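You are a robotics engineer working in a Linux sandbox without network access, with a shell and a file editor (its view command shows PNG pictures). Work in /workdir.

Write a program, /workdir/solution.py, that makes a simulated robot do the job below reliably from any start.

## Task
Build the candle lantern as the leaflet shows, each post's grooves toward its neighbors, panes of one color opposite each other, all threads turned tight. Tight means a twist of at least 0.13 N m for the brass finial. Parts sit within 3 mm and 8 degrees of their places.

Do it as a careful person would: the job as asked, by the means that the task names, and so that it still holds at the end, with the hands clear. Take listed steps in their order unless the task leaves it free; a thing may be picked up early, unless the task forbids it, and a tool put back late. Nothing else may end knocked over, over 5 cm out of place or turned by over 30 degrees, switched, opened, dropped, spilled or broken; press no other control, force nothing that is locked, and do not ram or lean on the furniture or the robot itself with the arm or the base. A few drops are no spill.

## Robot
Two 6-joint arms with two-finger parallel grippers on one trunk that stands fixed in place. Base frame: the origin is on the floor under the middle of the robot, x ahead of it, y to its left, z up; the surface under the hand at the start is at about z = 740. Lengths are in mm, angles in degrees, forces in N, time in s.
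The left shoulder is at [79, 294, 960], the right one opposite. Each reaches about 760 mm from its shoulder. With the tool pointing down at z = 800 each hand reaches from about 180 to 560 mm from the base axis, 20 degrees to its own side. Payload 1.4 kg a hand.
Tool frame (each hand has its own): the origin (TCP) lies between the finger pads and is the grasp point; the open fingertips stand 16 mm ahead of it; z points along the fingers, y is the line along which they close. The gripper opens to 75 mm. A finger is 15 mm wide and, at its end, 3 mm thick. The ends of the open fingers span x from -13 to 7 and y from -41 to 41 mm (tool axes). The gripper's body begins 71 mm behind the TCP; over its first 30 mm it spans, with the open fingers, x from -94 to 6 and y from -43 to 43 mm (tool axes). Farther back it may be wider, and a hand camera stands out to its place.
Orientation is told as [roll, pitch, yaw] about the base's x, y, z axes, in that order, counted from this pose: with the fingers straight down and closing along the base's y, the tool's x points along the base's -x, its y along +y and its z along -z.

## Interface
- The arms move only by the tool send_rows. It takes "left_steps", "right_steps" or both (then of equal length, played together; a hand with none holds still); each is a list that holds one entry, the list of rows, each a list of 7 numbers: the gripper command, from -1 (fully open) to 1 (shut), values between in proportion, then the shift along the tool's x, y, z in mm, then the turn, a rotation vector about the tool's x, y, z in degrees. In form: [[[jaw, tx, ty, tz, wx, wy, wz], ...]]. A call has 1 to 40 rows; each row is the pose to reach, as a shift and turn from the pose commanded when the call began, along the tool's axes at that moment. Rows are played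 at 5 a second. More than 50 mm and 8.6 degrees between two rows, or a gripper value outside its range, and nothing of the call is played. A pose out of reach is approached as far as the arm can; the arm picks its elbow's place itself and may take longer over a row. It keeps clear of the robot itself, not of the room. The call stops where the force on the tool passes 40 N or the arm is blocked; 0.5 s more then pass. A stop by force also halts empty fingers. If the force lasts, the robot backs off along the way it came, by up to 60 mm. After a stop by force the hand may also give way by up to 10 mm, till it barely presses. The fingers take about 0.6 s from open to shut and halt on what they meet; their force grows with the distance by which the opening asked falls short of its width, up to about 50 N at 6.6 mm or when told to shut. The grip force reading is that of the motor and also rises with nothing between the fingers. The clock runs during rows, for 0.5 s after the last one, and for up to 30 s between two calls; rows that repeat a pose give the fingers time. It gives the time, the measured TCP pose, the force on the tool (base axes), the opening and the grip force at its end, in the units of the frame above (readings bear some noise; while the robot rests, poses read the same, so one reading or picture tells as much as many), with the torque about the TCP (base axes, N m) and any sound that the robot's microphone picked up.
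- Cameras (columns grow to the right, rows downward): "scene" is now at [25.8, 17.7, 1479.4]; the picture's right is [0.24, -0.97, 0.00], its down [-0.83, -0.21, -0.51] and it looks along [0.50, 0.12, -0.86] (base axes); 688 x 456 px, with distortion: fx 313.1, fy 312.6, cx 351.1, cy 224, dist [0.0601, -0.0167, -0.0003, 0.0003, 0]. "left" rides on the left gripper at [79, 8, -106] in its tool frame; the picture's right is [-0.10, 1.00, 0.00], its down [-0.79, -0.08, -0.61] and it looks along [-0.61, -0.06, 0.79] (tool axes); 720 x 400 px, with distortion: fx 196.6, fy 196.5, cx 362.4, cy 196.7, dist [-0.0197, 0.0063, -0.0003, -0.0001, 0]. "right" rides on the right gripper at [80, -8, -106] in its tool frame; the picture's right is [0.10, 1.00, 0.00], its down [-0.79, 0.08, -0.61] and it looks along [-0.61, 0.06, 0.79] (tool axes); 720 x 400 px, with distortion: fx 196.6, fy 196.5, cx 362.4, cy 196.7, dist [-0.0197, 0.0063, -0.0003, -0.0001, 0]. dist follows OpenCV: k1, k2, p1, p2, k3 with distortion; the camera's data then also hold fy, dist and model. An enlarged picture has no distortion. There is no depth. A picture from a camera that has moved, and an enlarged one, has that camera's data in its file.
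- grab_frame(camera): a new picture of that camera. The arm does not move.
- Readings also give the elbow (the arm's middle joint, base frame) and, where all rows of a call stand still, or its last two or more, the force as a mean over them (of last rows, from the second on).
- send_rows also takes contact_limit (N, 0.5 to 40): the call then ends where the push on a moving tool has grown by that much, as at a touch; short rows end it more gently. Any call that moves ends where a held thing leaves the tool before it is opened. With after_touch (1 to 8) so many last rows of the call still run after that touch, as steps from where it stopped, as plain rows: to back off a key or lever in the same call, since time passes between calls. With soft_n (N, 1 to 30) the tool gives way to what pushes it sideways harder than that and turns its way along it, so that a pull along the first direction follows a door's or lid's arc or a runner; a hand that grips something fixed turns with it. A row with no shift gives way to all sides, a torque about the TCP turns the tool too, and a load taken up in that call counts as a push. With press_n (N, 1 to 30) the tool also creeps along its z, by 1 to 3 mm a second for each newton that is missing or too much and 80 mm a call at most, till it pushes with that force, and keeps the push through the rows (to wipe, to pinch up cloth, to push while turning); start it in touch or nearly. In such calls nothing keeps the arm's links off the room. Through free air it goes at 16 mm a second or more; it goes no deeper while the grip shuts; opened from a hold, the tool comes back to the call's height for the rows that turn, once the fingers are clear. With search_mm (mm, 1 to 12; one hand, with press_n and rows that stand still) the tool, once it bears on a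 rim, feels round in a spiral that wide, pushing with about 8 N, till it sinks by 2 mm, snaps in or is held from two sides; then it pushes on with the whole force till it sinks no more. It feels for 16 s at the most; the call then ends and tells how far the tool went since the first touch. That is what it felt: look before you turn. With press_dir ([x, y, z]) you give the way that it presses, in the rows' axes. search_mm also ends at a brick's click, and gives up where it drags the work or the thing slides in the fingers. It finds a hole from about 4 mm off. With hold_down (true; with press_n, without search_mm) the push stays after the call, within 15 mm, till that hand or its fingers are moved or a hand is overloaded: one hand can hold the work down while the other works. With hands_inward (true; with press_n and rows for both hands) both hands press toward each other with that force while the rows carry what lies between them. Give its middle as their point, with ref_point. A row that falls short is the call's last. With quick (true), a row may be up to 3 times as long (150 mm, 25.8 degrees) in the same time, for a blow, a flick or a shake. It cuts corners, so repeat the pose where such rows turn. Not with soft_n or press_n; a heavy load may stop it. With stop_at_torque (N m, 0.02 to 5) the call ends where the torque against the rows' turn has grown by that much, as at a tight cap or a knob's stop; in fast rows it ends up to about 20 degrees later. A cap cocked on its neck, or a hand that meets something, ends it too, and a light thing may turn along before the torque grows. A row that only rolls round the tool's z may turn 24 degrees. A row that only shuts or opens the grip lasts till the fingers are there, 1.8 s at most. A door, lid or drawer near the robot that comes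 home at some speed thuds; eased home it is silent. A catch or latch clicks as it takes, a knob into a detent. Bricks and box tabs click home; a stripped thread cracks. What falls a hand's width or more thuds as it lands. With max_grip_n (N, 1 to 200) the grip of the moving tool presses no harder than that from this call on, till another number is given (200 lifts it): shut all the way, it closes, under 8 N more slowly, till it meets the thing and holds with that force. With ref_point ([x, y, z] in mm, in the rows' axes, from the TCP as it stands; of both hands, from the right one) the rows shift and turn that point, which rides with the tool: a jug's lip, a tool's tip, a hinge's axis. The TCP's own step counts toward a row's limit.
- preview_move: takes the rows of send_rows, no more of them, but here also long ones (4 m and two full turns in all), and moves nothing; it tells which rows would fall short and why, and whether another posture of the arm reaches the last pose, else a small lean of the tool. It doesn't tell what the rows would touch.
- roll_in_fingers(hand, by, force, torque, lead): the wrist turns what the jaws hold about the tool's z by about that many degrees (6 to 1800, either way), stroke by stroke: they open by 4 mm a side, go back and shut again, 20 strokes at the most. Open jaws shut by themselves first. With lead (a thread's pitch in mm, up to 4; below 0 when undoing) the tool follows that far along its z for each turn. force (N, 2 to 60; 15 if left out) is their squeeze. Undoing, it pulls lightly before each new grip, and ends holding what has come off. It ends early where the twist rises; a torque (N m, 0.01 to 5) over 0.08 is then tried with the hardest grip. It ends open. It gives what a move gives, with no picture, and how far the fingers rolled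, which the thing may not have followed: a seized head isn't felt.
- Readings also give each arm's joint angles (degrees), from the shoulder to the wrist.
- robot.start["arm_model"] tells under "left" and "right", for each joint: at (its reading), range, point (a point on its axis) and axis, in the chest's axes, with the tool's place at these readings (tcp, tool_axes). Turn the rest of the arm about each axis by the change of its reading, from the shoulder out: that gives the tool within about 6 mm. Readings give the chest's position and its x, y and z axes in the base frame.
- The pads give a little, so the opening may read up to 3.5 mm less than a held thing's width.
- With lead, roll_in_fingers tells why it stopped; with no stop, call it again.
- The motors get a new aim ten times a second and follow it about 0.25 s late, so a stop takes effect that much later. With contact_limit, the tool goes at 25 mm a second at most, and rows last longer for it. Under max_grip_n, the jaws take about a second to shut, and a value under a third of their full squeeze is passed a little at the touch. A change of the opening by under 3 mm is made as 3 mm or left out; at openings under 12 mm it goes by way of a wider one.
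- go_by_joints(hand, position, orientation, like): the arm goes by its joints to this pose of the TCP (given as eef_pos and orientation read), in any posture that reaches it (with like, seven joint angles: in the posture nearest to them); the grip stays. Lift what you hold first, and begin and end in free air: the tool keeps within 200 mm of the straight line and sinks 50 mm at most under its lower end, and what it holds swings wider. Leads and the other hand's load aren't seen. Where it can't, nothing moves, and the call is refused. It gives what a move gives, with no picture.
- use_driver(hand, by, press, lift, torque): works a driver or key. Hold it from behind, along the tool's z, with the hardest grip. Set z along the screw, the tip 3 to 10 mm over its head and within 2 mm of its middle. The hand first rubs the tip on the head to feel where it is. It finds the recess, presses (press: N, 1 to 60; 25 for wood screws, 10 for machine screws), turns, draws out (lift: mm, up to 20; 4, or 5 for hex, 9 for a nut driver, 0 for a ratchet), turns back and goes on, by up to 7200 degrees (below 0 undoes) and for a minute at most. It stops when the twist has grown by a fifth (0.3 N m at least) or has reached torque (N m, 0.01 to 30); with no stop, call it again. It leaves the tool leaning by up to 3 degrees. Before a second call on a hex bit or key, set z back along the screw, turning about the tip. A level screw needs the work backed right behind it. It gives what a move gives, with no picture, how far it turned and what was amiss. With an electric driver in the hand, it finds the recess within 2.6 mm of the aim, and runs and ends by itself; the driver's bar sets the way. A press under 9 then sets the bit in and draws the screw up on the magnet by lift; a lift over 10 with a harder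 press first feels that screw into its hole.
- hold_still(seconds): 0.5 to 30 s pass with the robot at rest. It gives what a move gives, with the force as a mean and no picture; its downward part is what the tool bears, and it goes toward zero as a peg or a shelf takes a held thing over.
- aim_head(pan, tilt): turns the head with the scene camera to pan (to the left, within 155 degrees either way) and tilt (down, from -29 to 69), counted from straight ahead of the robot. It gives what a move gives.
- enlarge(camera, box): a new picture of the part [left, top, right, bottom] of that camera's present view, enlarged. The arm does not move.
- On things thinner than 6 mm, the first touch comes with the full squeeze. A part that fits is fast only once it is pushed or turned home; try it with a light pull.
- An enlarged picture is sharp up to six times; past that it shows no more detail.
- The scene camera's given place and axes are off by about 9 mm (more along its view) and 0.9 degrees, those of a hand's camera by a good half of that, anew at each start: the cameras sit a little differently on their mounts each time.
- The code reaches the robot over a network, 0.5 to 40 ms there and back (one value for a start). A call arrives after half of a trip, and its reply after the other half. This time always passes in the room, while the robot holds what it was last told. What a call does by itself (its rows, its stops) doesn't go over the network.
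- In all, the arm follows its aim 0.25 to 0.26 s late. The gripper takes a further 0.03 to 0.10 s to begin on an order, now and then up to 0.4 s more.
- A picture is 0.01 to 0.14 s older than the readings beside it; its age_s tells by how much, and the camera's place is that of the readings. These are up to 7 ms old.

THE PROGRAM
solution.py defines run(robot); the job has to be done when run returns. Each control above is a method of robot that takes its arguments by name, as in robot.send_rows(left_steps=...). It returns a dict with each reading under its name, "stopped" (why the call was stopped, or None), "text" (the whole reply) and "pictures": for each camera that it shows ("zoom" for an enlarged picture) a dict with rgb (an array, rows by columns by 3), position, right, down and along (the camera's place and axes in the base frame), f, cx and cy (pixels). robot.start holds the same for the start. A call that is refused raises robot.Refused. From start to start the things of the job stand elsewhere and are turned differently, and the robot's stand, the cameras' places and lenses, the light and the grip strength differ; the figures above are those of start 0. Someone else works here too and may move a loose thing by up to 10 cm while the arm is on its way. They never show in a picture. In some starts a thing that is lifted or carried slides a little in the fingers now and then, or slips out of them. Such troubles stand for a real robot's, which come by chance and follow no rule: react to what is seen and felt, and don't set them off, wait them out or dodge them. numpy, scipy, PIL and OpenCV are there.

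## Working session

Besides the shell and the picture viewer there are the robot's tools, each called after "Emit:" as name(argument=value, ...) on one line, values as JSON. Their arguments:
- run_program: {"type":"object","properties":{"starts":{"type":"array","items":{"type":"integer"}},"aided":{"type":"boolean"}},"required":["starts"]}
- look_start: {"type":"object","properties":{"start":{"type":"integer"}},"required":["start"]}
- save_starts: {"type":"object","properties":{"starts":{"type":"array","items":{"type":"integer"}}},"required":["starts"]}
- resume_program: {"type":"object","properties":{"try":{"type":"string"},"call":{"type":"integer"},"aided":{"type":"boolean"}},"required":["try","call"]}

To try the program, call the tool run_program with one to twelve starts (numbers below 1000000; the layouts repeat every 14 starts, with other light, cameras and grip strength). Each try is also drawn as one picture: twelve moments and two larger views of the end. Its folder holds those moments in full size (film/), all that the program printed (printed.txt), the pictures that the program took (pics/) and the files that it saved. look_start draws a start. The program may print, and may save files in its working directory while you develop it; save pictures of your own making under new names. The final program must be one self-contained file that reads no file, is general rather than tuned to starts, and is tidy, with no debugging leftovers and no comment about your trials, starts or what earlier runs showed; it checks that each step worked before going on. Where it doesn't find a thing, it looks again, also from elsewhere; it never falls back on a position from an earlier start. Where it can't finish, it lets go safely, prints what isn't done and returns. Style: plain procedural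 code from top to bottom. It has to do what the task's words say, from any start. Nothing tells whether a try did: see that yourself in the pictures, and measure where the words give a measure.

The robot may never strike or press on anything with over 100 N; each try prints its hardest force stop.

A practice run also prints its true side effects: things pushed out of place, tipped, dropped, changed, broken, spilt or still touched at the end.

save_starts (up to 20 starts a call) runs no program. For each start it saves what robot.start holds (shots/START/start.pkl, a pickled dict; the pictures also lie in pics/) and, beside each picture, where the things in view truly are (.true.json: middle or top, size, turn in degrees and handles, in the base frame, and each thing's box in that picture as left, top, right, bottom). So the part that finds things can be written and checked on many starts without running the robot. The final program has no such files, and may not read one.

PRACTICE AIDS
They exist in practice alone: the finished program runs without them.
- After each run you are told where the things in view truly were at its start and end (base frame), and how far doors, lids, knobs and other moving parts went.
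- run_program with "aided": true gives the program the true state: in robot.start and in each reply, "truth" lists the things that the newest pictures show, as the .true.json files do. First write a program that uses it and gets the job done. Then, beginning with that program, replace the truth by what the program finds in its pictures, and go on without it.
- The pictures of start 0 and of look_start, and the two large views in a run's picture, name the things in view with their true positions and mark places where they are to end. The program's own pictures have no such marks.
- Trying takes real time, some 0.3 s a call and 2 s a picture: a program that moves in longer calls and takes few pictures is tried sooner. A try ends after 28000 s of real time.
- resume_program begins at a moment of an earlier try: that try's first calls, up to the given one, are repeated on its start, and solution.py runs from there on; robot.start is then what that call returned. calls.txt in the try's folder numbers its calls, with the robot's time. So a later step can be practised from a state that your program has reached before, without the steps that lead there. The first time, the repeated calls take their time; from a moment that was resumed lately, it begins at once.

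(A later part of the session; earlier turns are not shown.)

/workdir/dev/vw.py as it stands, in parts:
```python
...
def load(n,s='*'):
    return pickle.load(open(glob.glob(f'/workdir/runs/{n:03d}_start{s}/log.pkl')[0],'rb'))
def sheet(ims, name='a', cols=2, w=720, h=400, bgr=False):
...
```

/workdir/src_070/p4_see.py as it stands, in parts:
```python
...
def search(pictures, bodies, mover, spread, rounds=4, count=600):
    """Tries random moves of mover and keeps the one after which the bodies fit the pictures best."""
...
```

```bash
cd /workdir; cmp solution.py solution_070.py && echo same; ls runs/070_start194 runs/070_start194/film; ls runs/070_start194/pics | wc -l; for s in 189 190 191 192 193 194 195 196 197 198; do echo "== $s"; cat runs/070_start$s/printed.txt; done
```

```text
same
runs/070_start194:
calls.txt
film
film.png
pics
printed.txt
solution.py

runs/070_start194/film:
00_0s.png
01_52s.png
02_114s.png
03_188s.png
04_301s.png
05_470s.png
06_731s.png
07_907s.png
08_1118s.png
09_1377s.png
10_1694s.png
11_2076s.png
1020
== 189
The finial 0 is tight at 0.28 N m.
The finial 1 is tight at 0.28 N m.
The finial 2 is tight at 0.27 N m.
The finial 3 is tight at 0.27 N m.
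== 190
The finial 0 is tight at 0.24 N m.
The finial 1 is tight at 0.24 N m.
The finial 2 is tight at 0.25 N m.
The finial 3 is tight at 0.27 N m.
== 191
The finial 0 is tight at 0.23 N m.
The finial 1 is tight at 0.24 N m.
The finial 2 is tight at 0.21 N m.
The finial 3 is tight at 0.26 N m.
== 192
Trying again: the finial 2 slipped out of the fingers
The finial 0 is tight at 0.24 N m.
The finial 1 is tight at 0.27 N m.
The finial 2 is tight at 0.24 N m.
The finial 3 is tight at 0.25 N m.
== 193
The finial 0 is tight at 0.27 N m.
The finial 1 is tight at 0.27 N m.
The finial 2 is tight at 0.35 N m.
The finial 3 is tight at 0.25 N m.
== 194
Trying again: the finial 1 slipped out of the fingers
The finial 0 is tight at 0.25 N m.
The finial 1 is tight at 0.29 N m.
The finial 2 is tight at 0.26 N m.
The finial 3 is tight at 0.28 N m.
== 195
Trying again: the cup is not where it was
The finial 0 is tight at 0.25 N m.
The finial 1 is tight at 0.30 N m.
The finial 2 is tight at 0.25 N m.
The finial 3 is tight at 0.26 N m.
== 196
The finial 0 is tight at 0.29 N m.
The finial 1 is tight at 0.30 N m.
The finial 2 is tight at 0.26 N m.
The finial 3 is tight at 0.29 N m.
== 197
The finial 0 is tight at 0.27 N m.
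The finial 1 is tight at 0.28 N m.
The finial 2 is tight at 0.23 N m.
The finial 3 is tight at 0.26 N m.
== 198
The finial 0 is tight at 0.26 N m.
The finial 1 is tight at 0.32 N m.
The finial 2 is tight at 0.31 N m.
The finial 3 is tight at 0.26 N m.
```

View /workdir/runs/070_start194/film.png

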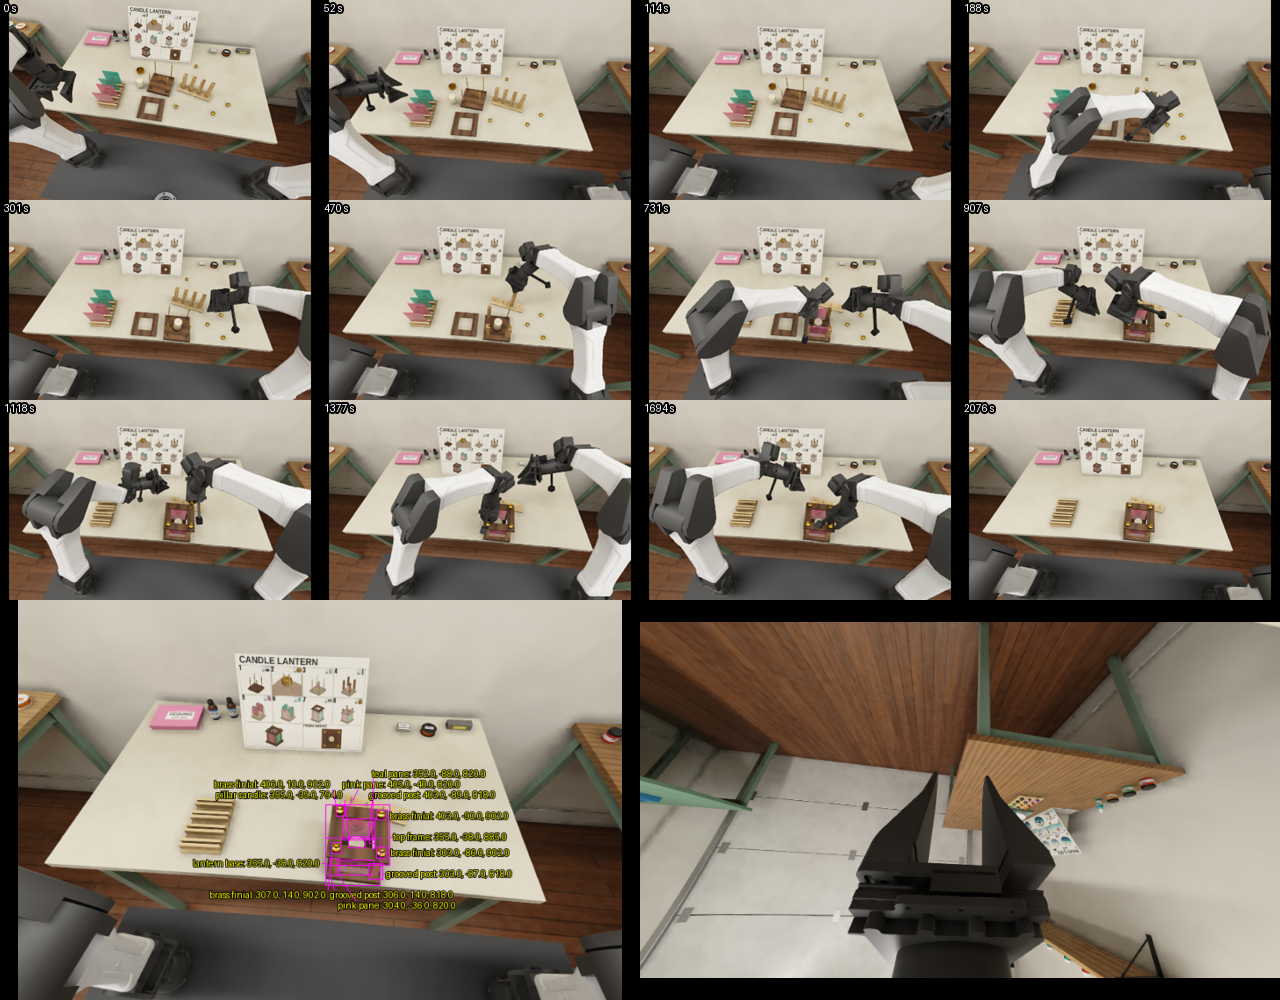

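View /workdir/runs/070_start198/film.png

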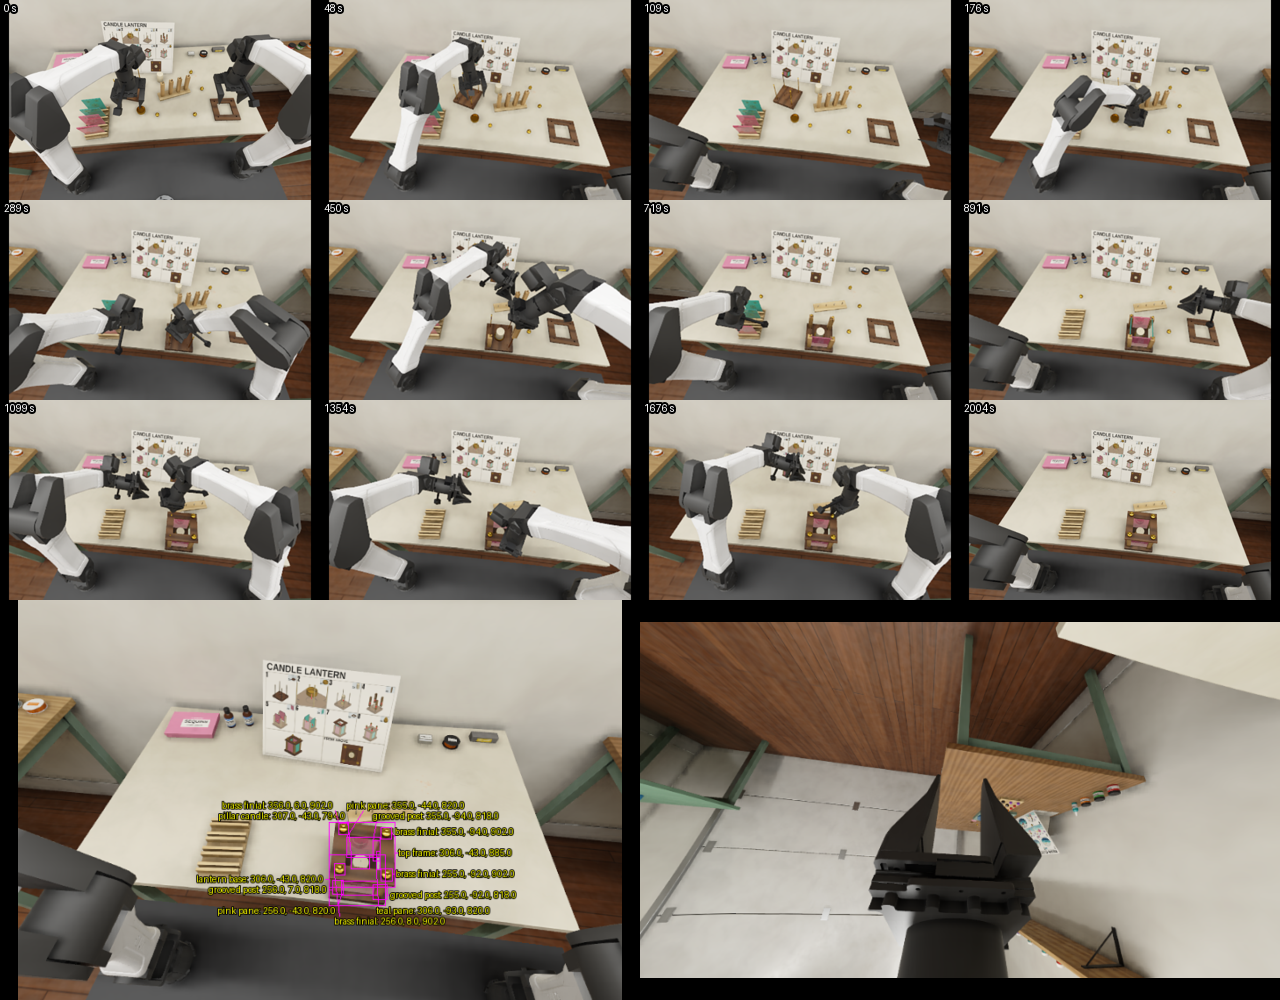

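```bash
cd /workdir; ls runs/070_start194/pics | head -8; ls runs/070_start194/pics | tail -30; head -5 runs/070_start194/calls.txt | cut -c1-200; grep -n -i "enlarge\|grab" runs/070_start198/calls.txt | awk 'NR%25==0' | cut -c1-160; cat dev/vw.py
```

```text
000_left.json
000_left.png
000_right.json
000_right.png
000_scene.json
000_scene.png
006_zoom.json
006_zoom.png
954_zoom.json
954_zoom.png
955_zoom.json
955_zoom.png
956_zoom.json
956_zoom.png
965_zoom.json
965_zoom.png
966_zoom.json
966_zoom.png
967_zoom.json
967_zoom.png
975_zoom.json
975_zoom.png
976_zoom.json
976_zoom.png
977_zoom.json
977_zoom.png
985_zoom.json
985_zoom.png
986_zoom.json
986_zoom.png
987_zoom.json
987_zoom.png
995_zoom.json
995_zoom.png
996_zoom.json
996_zoom.png
997_zoom.json
997_zoom.png
1 3.5 s send_rows
2 6.6 s send_rows
3 7.7 s aim_head
4 8.7 s hold_still
5 8.8 s enlarge
43:43 56.3 s enlarge
93:93 125.3 s enlarge
178:178 281.3 s enlarge
240:240 349.2 s enlarge
303:303 424.1 s enlarge
370:370 498.2 s enlarge
432:432 563.2 s enlarge
490:490 638.4 s enlarge
552:552 713.1 s enlarge
621:621 800.7 s enlarge
683:683 870.7 s enlarge
748:748 964.1 s enlarge
816:816 1058.8 s enlarge
886:886 1157.5 s enlarge
948:948 1230.4 s enlarge
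1052:1052 1378.7 s enlarge
1157:1157 1556.1 s enlarge
1271:1271 1710.6 s enlarge
1362:1362 1838.2 s enlarge
1443:1443 1958.4 s enlarge
import cv2, numpy as np, pickle, glob
def load(n,s='*'):
    return pickle.load(open(glob.glob(f'/workdir/runs/{n:03d}_start{s}/log.pkl')[0],'rb'))
def sheet(ims, name='a', cols=2, w=720, h=400, bgr=False):
    out=[]
    for im in ims:
        if isinstance(im,dict): im=im['rgb']
        if im.ndim==2: im=np.dstack([im]*3)
        s=min(w/im.shape[1],h/im.shape[0])
        if s!=1: im=cv2.resize(im,None,fx=s,fy=s,interpolation=cv2.INTER_AREA)
        c=np.zeros((h,w,3),np.uint8); c[:im.shape[0],:im.shape[1]]=im[:h,:w]; out.append(c if bgr else c[:,:,::-1])
    while len(out)%cols: out.append(np.zeros((h,w,3),np.uint8))
    cv2.imwrite(f'/workdir/v/{name}.png',np.vstack([np.hstack(out[i:i+cols]) for i in range(0,len(out),cols)]))
```

```bash
cd /workdir; cat > /tmp/s.py <<'EOF'
import sys,glob,json,cv2,numpy as np,re
sys.path.insert(0,'/workdir/dev')
from vw import sheet
def pick(S,t0,t1,target,n):
    times={int(l.split()[0]):float(l.split()[1]) for l in open(f'/workdir/runs/070_start{S}/calls.txt') if l[0].isdigit()}
    out=[]
    for f in glob.glob(f'/workdir/runs/070_start{S}/pics/*_zoom.json'):
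        k=int(re.search(r'(\d+)_zoom',f).group(1))
        t=times.get(k,times.get(k-1,0))
        if t0<t<t1:
            j=json.load(open(f)); 
            out.append((k,t,j,f))
    out.sort(key=lambda e:e[0])
    return out
o=pick(194,215,330,None,0); print(o[0][2]); print([(k,t) for k,t,_,_ in o])
def near(o,target,dmax): return [e for e in o if np.linalg.norm(np.array(e[2]['position'])-target)<dmax]
a=near(o,(355,-38,770),450); b=near(pick(198,380,720,None,0),(306,-43,820),450)
print([(k,t) for k,t,_,_ in a]); print([(k,t) for k,t,_,_ in b])
def im(e):
    i=cv2.imread(e[3][:-4]+'png'); cv2.putText(i,'%d %.0fs'%e[:2],(5,25),0,.9,(0,255,255),2); return i
sheet([im(e) for e in a[-12:]],'a',cols=3,w=480,h=270,bgr=True)
sheet([im(b[i]) for i in np.linspace(0,len(b)-1,12).astype(int)],'b',cols=3,w=480,h=270,bgr=True)
EOF
python3 /tmp/s.py
```

```text
{'position': [243.1, -0.1, 1004.3], 'right': [0.812, 0.5807, 0.0579], 'down': [0.2659, -0.4564, 0.8491], 'along': [0.5196, -0.674, -0.525], 'f': 314.9, 'cx': 207.1, 'cy': 319.6, 'age_s': 0.019}
[(151, 226.2), (152, 226.3), (156, 229.8), (157, 229.8), (170, 241.5), (171, 241.6), (172, 245.8), (177, 251.0), (178, 251.8), (179, 253.7), (183, 260.0), (184, 264.5), (185, 268.7), (189, 270.9), (190, 270.9), (191, 272.2), (197, 279.9), (198, 280.9), (199, 281.9), (204, 285.4), (205, 286.4), (218, 304.4), (219, 305.4), (220, 305.4), (224, 309.8), (225, 311.1), (226, 312.2), (230, 315.9), (231, 316.0), (232, 317.2), (237, 326.8), (238, 326.9), (239, 326.9)]
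[(151, 226.2), (156, 229.8), (170, 241.5), (171, 241.6), (177, 251.0), (178, 251.8), (183, 260.0), (184, 264.5), (189, 270.9), (190, 270.9), (197, 279.9), (198, 280.9), (204, 285.4), (218, 304.4), (219, 305.4), (224, 309.8), (225, 311.1), (230, 315.9), (231, 316.0), (237, 326.8), (238, 326.9)]
[(261, 380.9), (262, 381.9), (267, 384.6), (268, 385.8), (275, 390.3), (276, 390.3), (282, 393.7), (293, 408.5), (301, 423.1), (302, 424.1), (307, 428.6), (308, 429.7), (313, 434.4), (314, 434.4), (319, 448.3), (320, 448.3), (325, 452.0), (326, 452.0), (334, 455.6), (335, 457.3), (341, 460.9), (352, 476.8), (359, 487.9), (360, 487.9), (366, 495.3), (367, 497.2), (372, 504.6), (373, 509.5), (378, 511.6), (379, 513.2), (384, 515.2), (385, 517.0), (393, 522.3), (394, 522.3), (400, 526.0), (410, 539.7), (418, 549.9), (419, 552.0), (424, 555.9), (425, 557.2), (430, 563.2), (431, 563.2), (436, 575.4), (437, 576.4), (443, 580.2), (444, 580.2), (449, 585.2), (450, 585.2), (457, 597.8), (458, 597.9), (464, 609.2), (475, 622.7), (482, 635.6), (483, 636.6), (488, 638.1), (489, 638.3), (495, 643.7), (496, 643.7), (503, 652.2), (504, 654.1), (510, 669.7), (520, 676.3), (526, 679.6), (542, 696.4), (553, 713.1)]
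```

View /workdir/v/a.png

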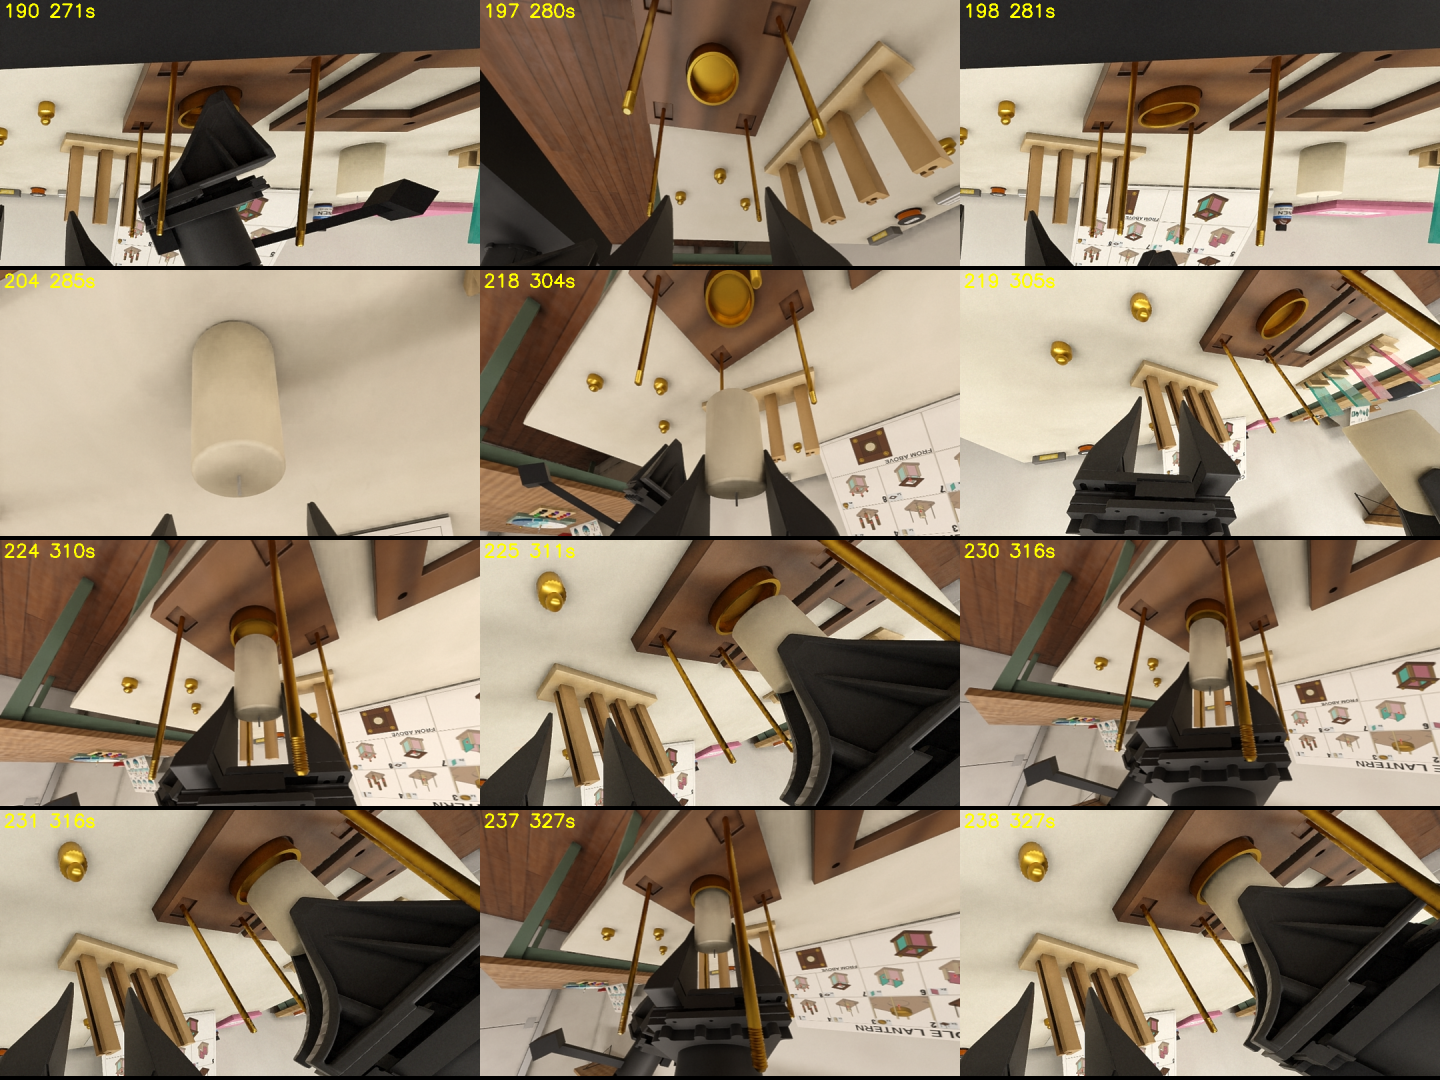

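View /workdir/v/b.png

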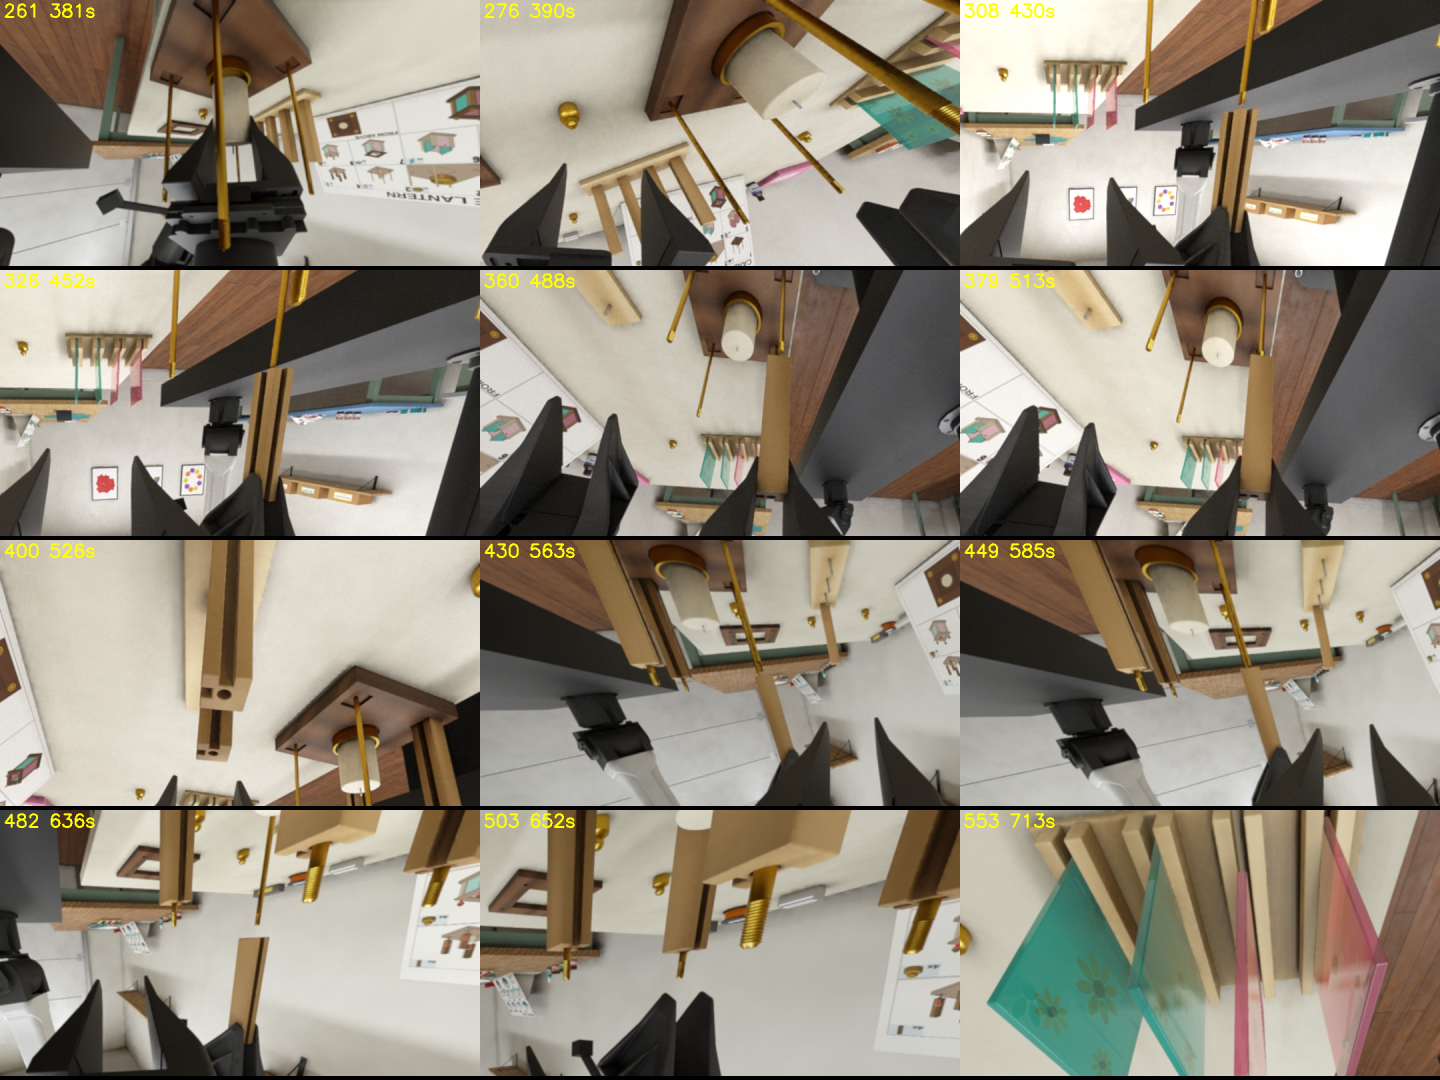

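```bash
cd /workdir; python3 - <<'EOF'
import sys,glob,cv2
sys.path.insert(0,'dev')
from vw import sheet
ims=[]
for S in (189,190,191,192,193,195,196,197):
    i=cv2.imread(sorted(glob.glob(f'runs/070_start{S}/film/11_*.png'))[0]); cv2.putText(i,str(S),(5,30),0,1,(0,0,255),2); ims.append(i)
sheet(ims,'c',cols=3,w=560,h=371,bgr=True)
EOF
for s in 189 190 191 192 193 194 195 196 197 198; do echo "$s $(cmp runs/070_start$s/solution.py solution.py && echo same) $(grep -ci 'thud\|crack' runs/070_start$s/calls.txt)"; done; head -24 solution.py; tail -48 solution.py
```

```text
189 same 0
190 same 0
191 same 0
192 same 0
193 same 0
194 same 0
195 same 0
196 same 0
197 same 0
198 same 0
"""Builds the candle lantern.

The program keeps a small model of the table: each thing has a shape and a pose, and the poses are fitted to the
edges and colours in the pictures. Both arms are first calibrated against that model. Each part is then taken,
lined up with its place under the eyes of the hand cameras, set in by feel and checked.
Lengths are in mm, angles in degrees, forces in N. A pose is a 4 x 4 matrix.
"""
from contextlib import suppress
from functools import lru_cache
from types import SimpleNamespace as Record

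import cv2
import numpy as np
from scipy.optimize import least_squares
from scipy.sparse.csgraph import dijkstra
from scipy.spatial import ConvexHull, cKDTree
from scipy.spatial.transform import Rotation

TABLE = 740.
PEDESTAL = np.array([162., 450., 862.])
SIDE = {'left': 1., 'right': -1.}
OTHER = {'left': 'right', 'right': 'left'}
JOINT_LOW = np.array([-148., -88., 25., -88., 2., -118.])
JOINT_HIGH = np.array([173., 118., 175., 88., 178., 118.])
        try:
            if suspects:
                regroup(suspects.pop())
            if not (finish_carrying() or tidy_up() or step(*arguments)):
                return
        except MISHAPS as trouble:
            troubles, suspects = troubles + 1, [getattr(trouble, 'suspect', None)]
            if troubles > 14:
                raise
            print('Trying again:', trouble)
    raise Trouble('the step does not come to an end')


def clear_hands():
    """Puts down what the hands still hold and swings them aside."""
    for hand in SIDE:
        for action in (back_out, put_down, park):
            try:
                action(hand)
            except MISHAPS as trouble:
                print('The %s hand:' % hand, trouble)


def put_down(hand):
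    """Sets a load aside or, failing that, lowers it onto what is under it and lets go, though not beside the table."""
    for _ in range(2):
        with suppress(*MISHAPS):
            if load_of(hand):
                set_aside(load_of(hand))
    load = load_of(hand)
    if load:
        insist(room_on_table(middle_of(load.kind, where(load))) > 30, 'let go of the %s safely', load)
        feel_way(hand, raised(hand_pose(hand), TABLE - skin_points([load])[:, 2].min()), 3, 4)
        release(hand, None)
        back_out(hand)


def run(robot):
    begin(robot)
    undone = [text for text, *_ in STEPS]
    try:
        prepare()
        for _, step, *arguments in STEPS:
            persist(step, *arguments)
            undone.pop(0)
    except MISHAPS as trouble:
        print('Giving up: %s. Not done: %s.' % (trouble, '; '.join(undone)))
    clear_hands()
```

View /workdir/v/c.png

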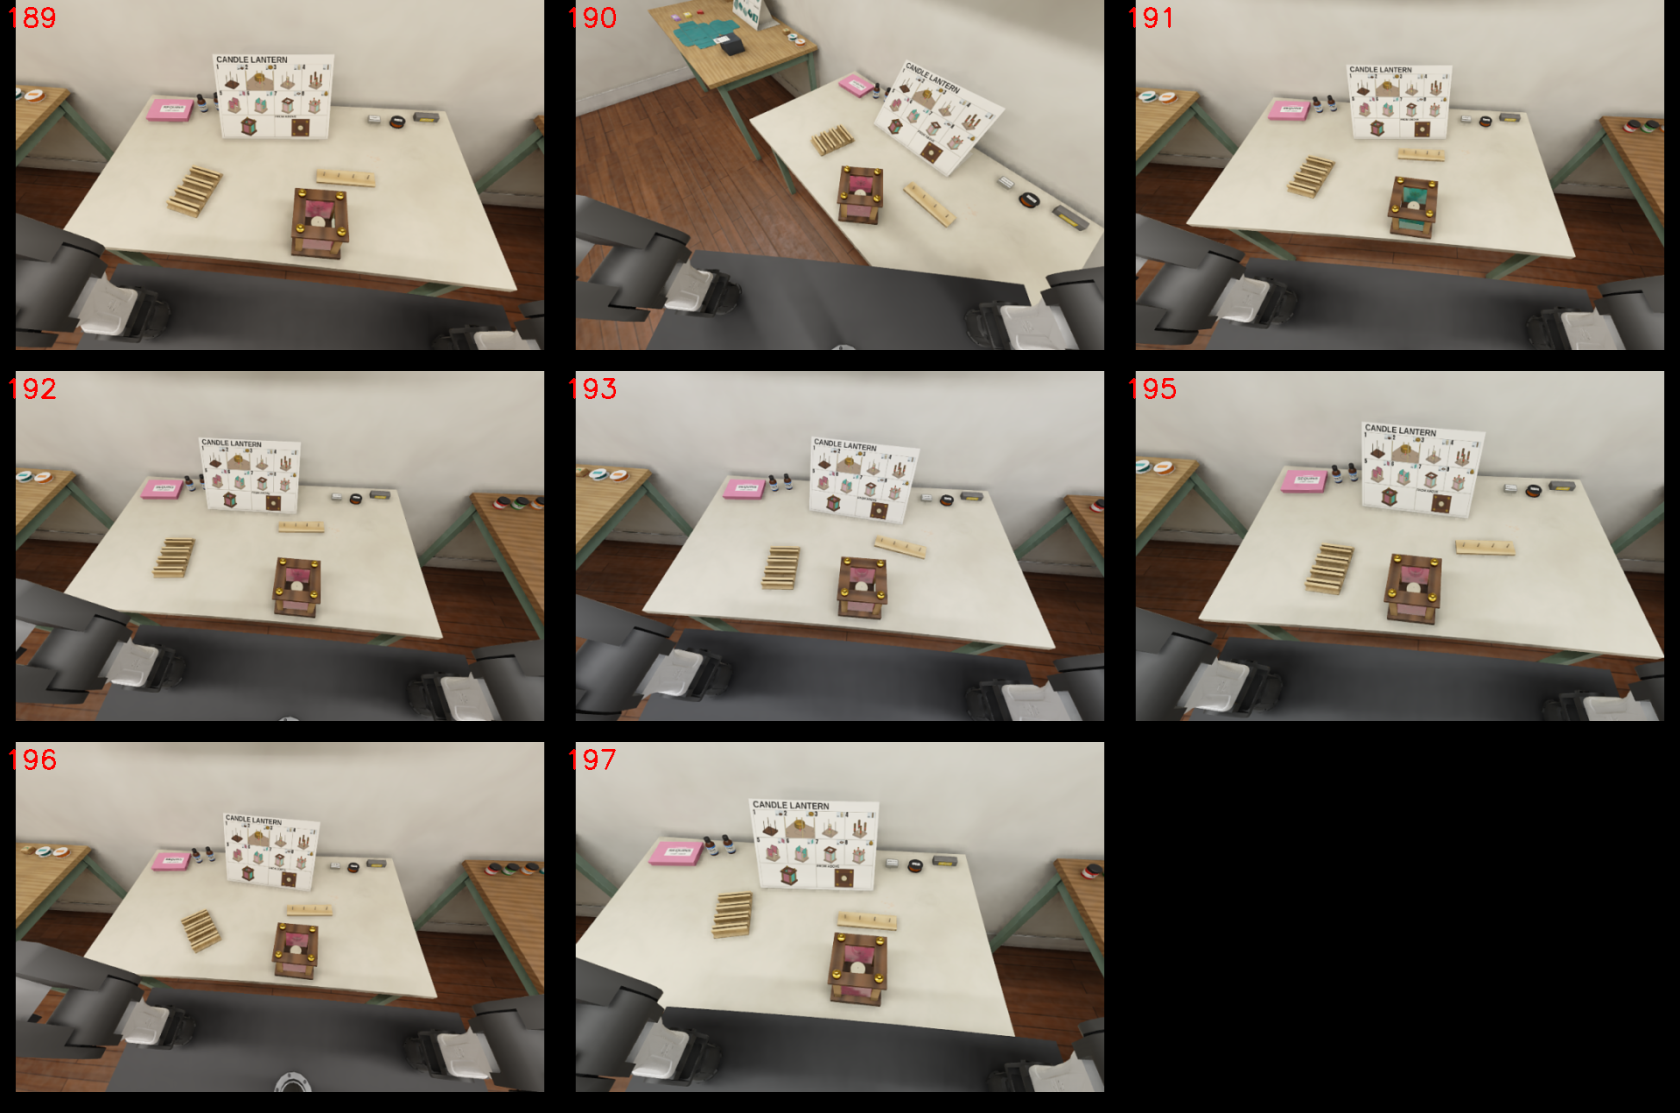

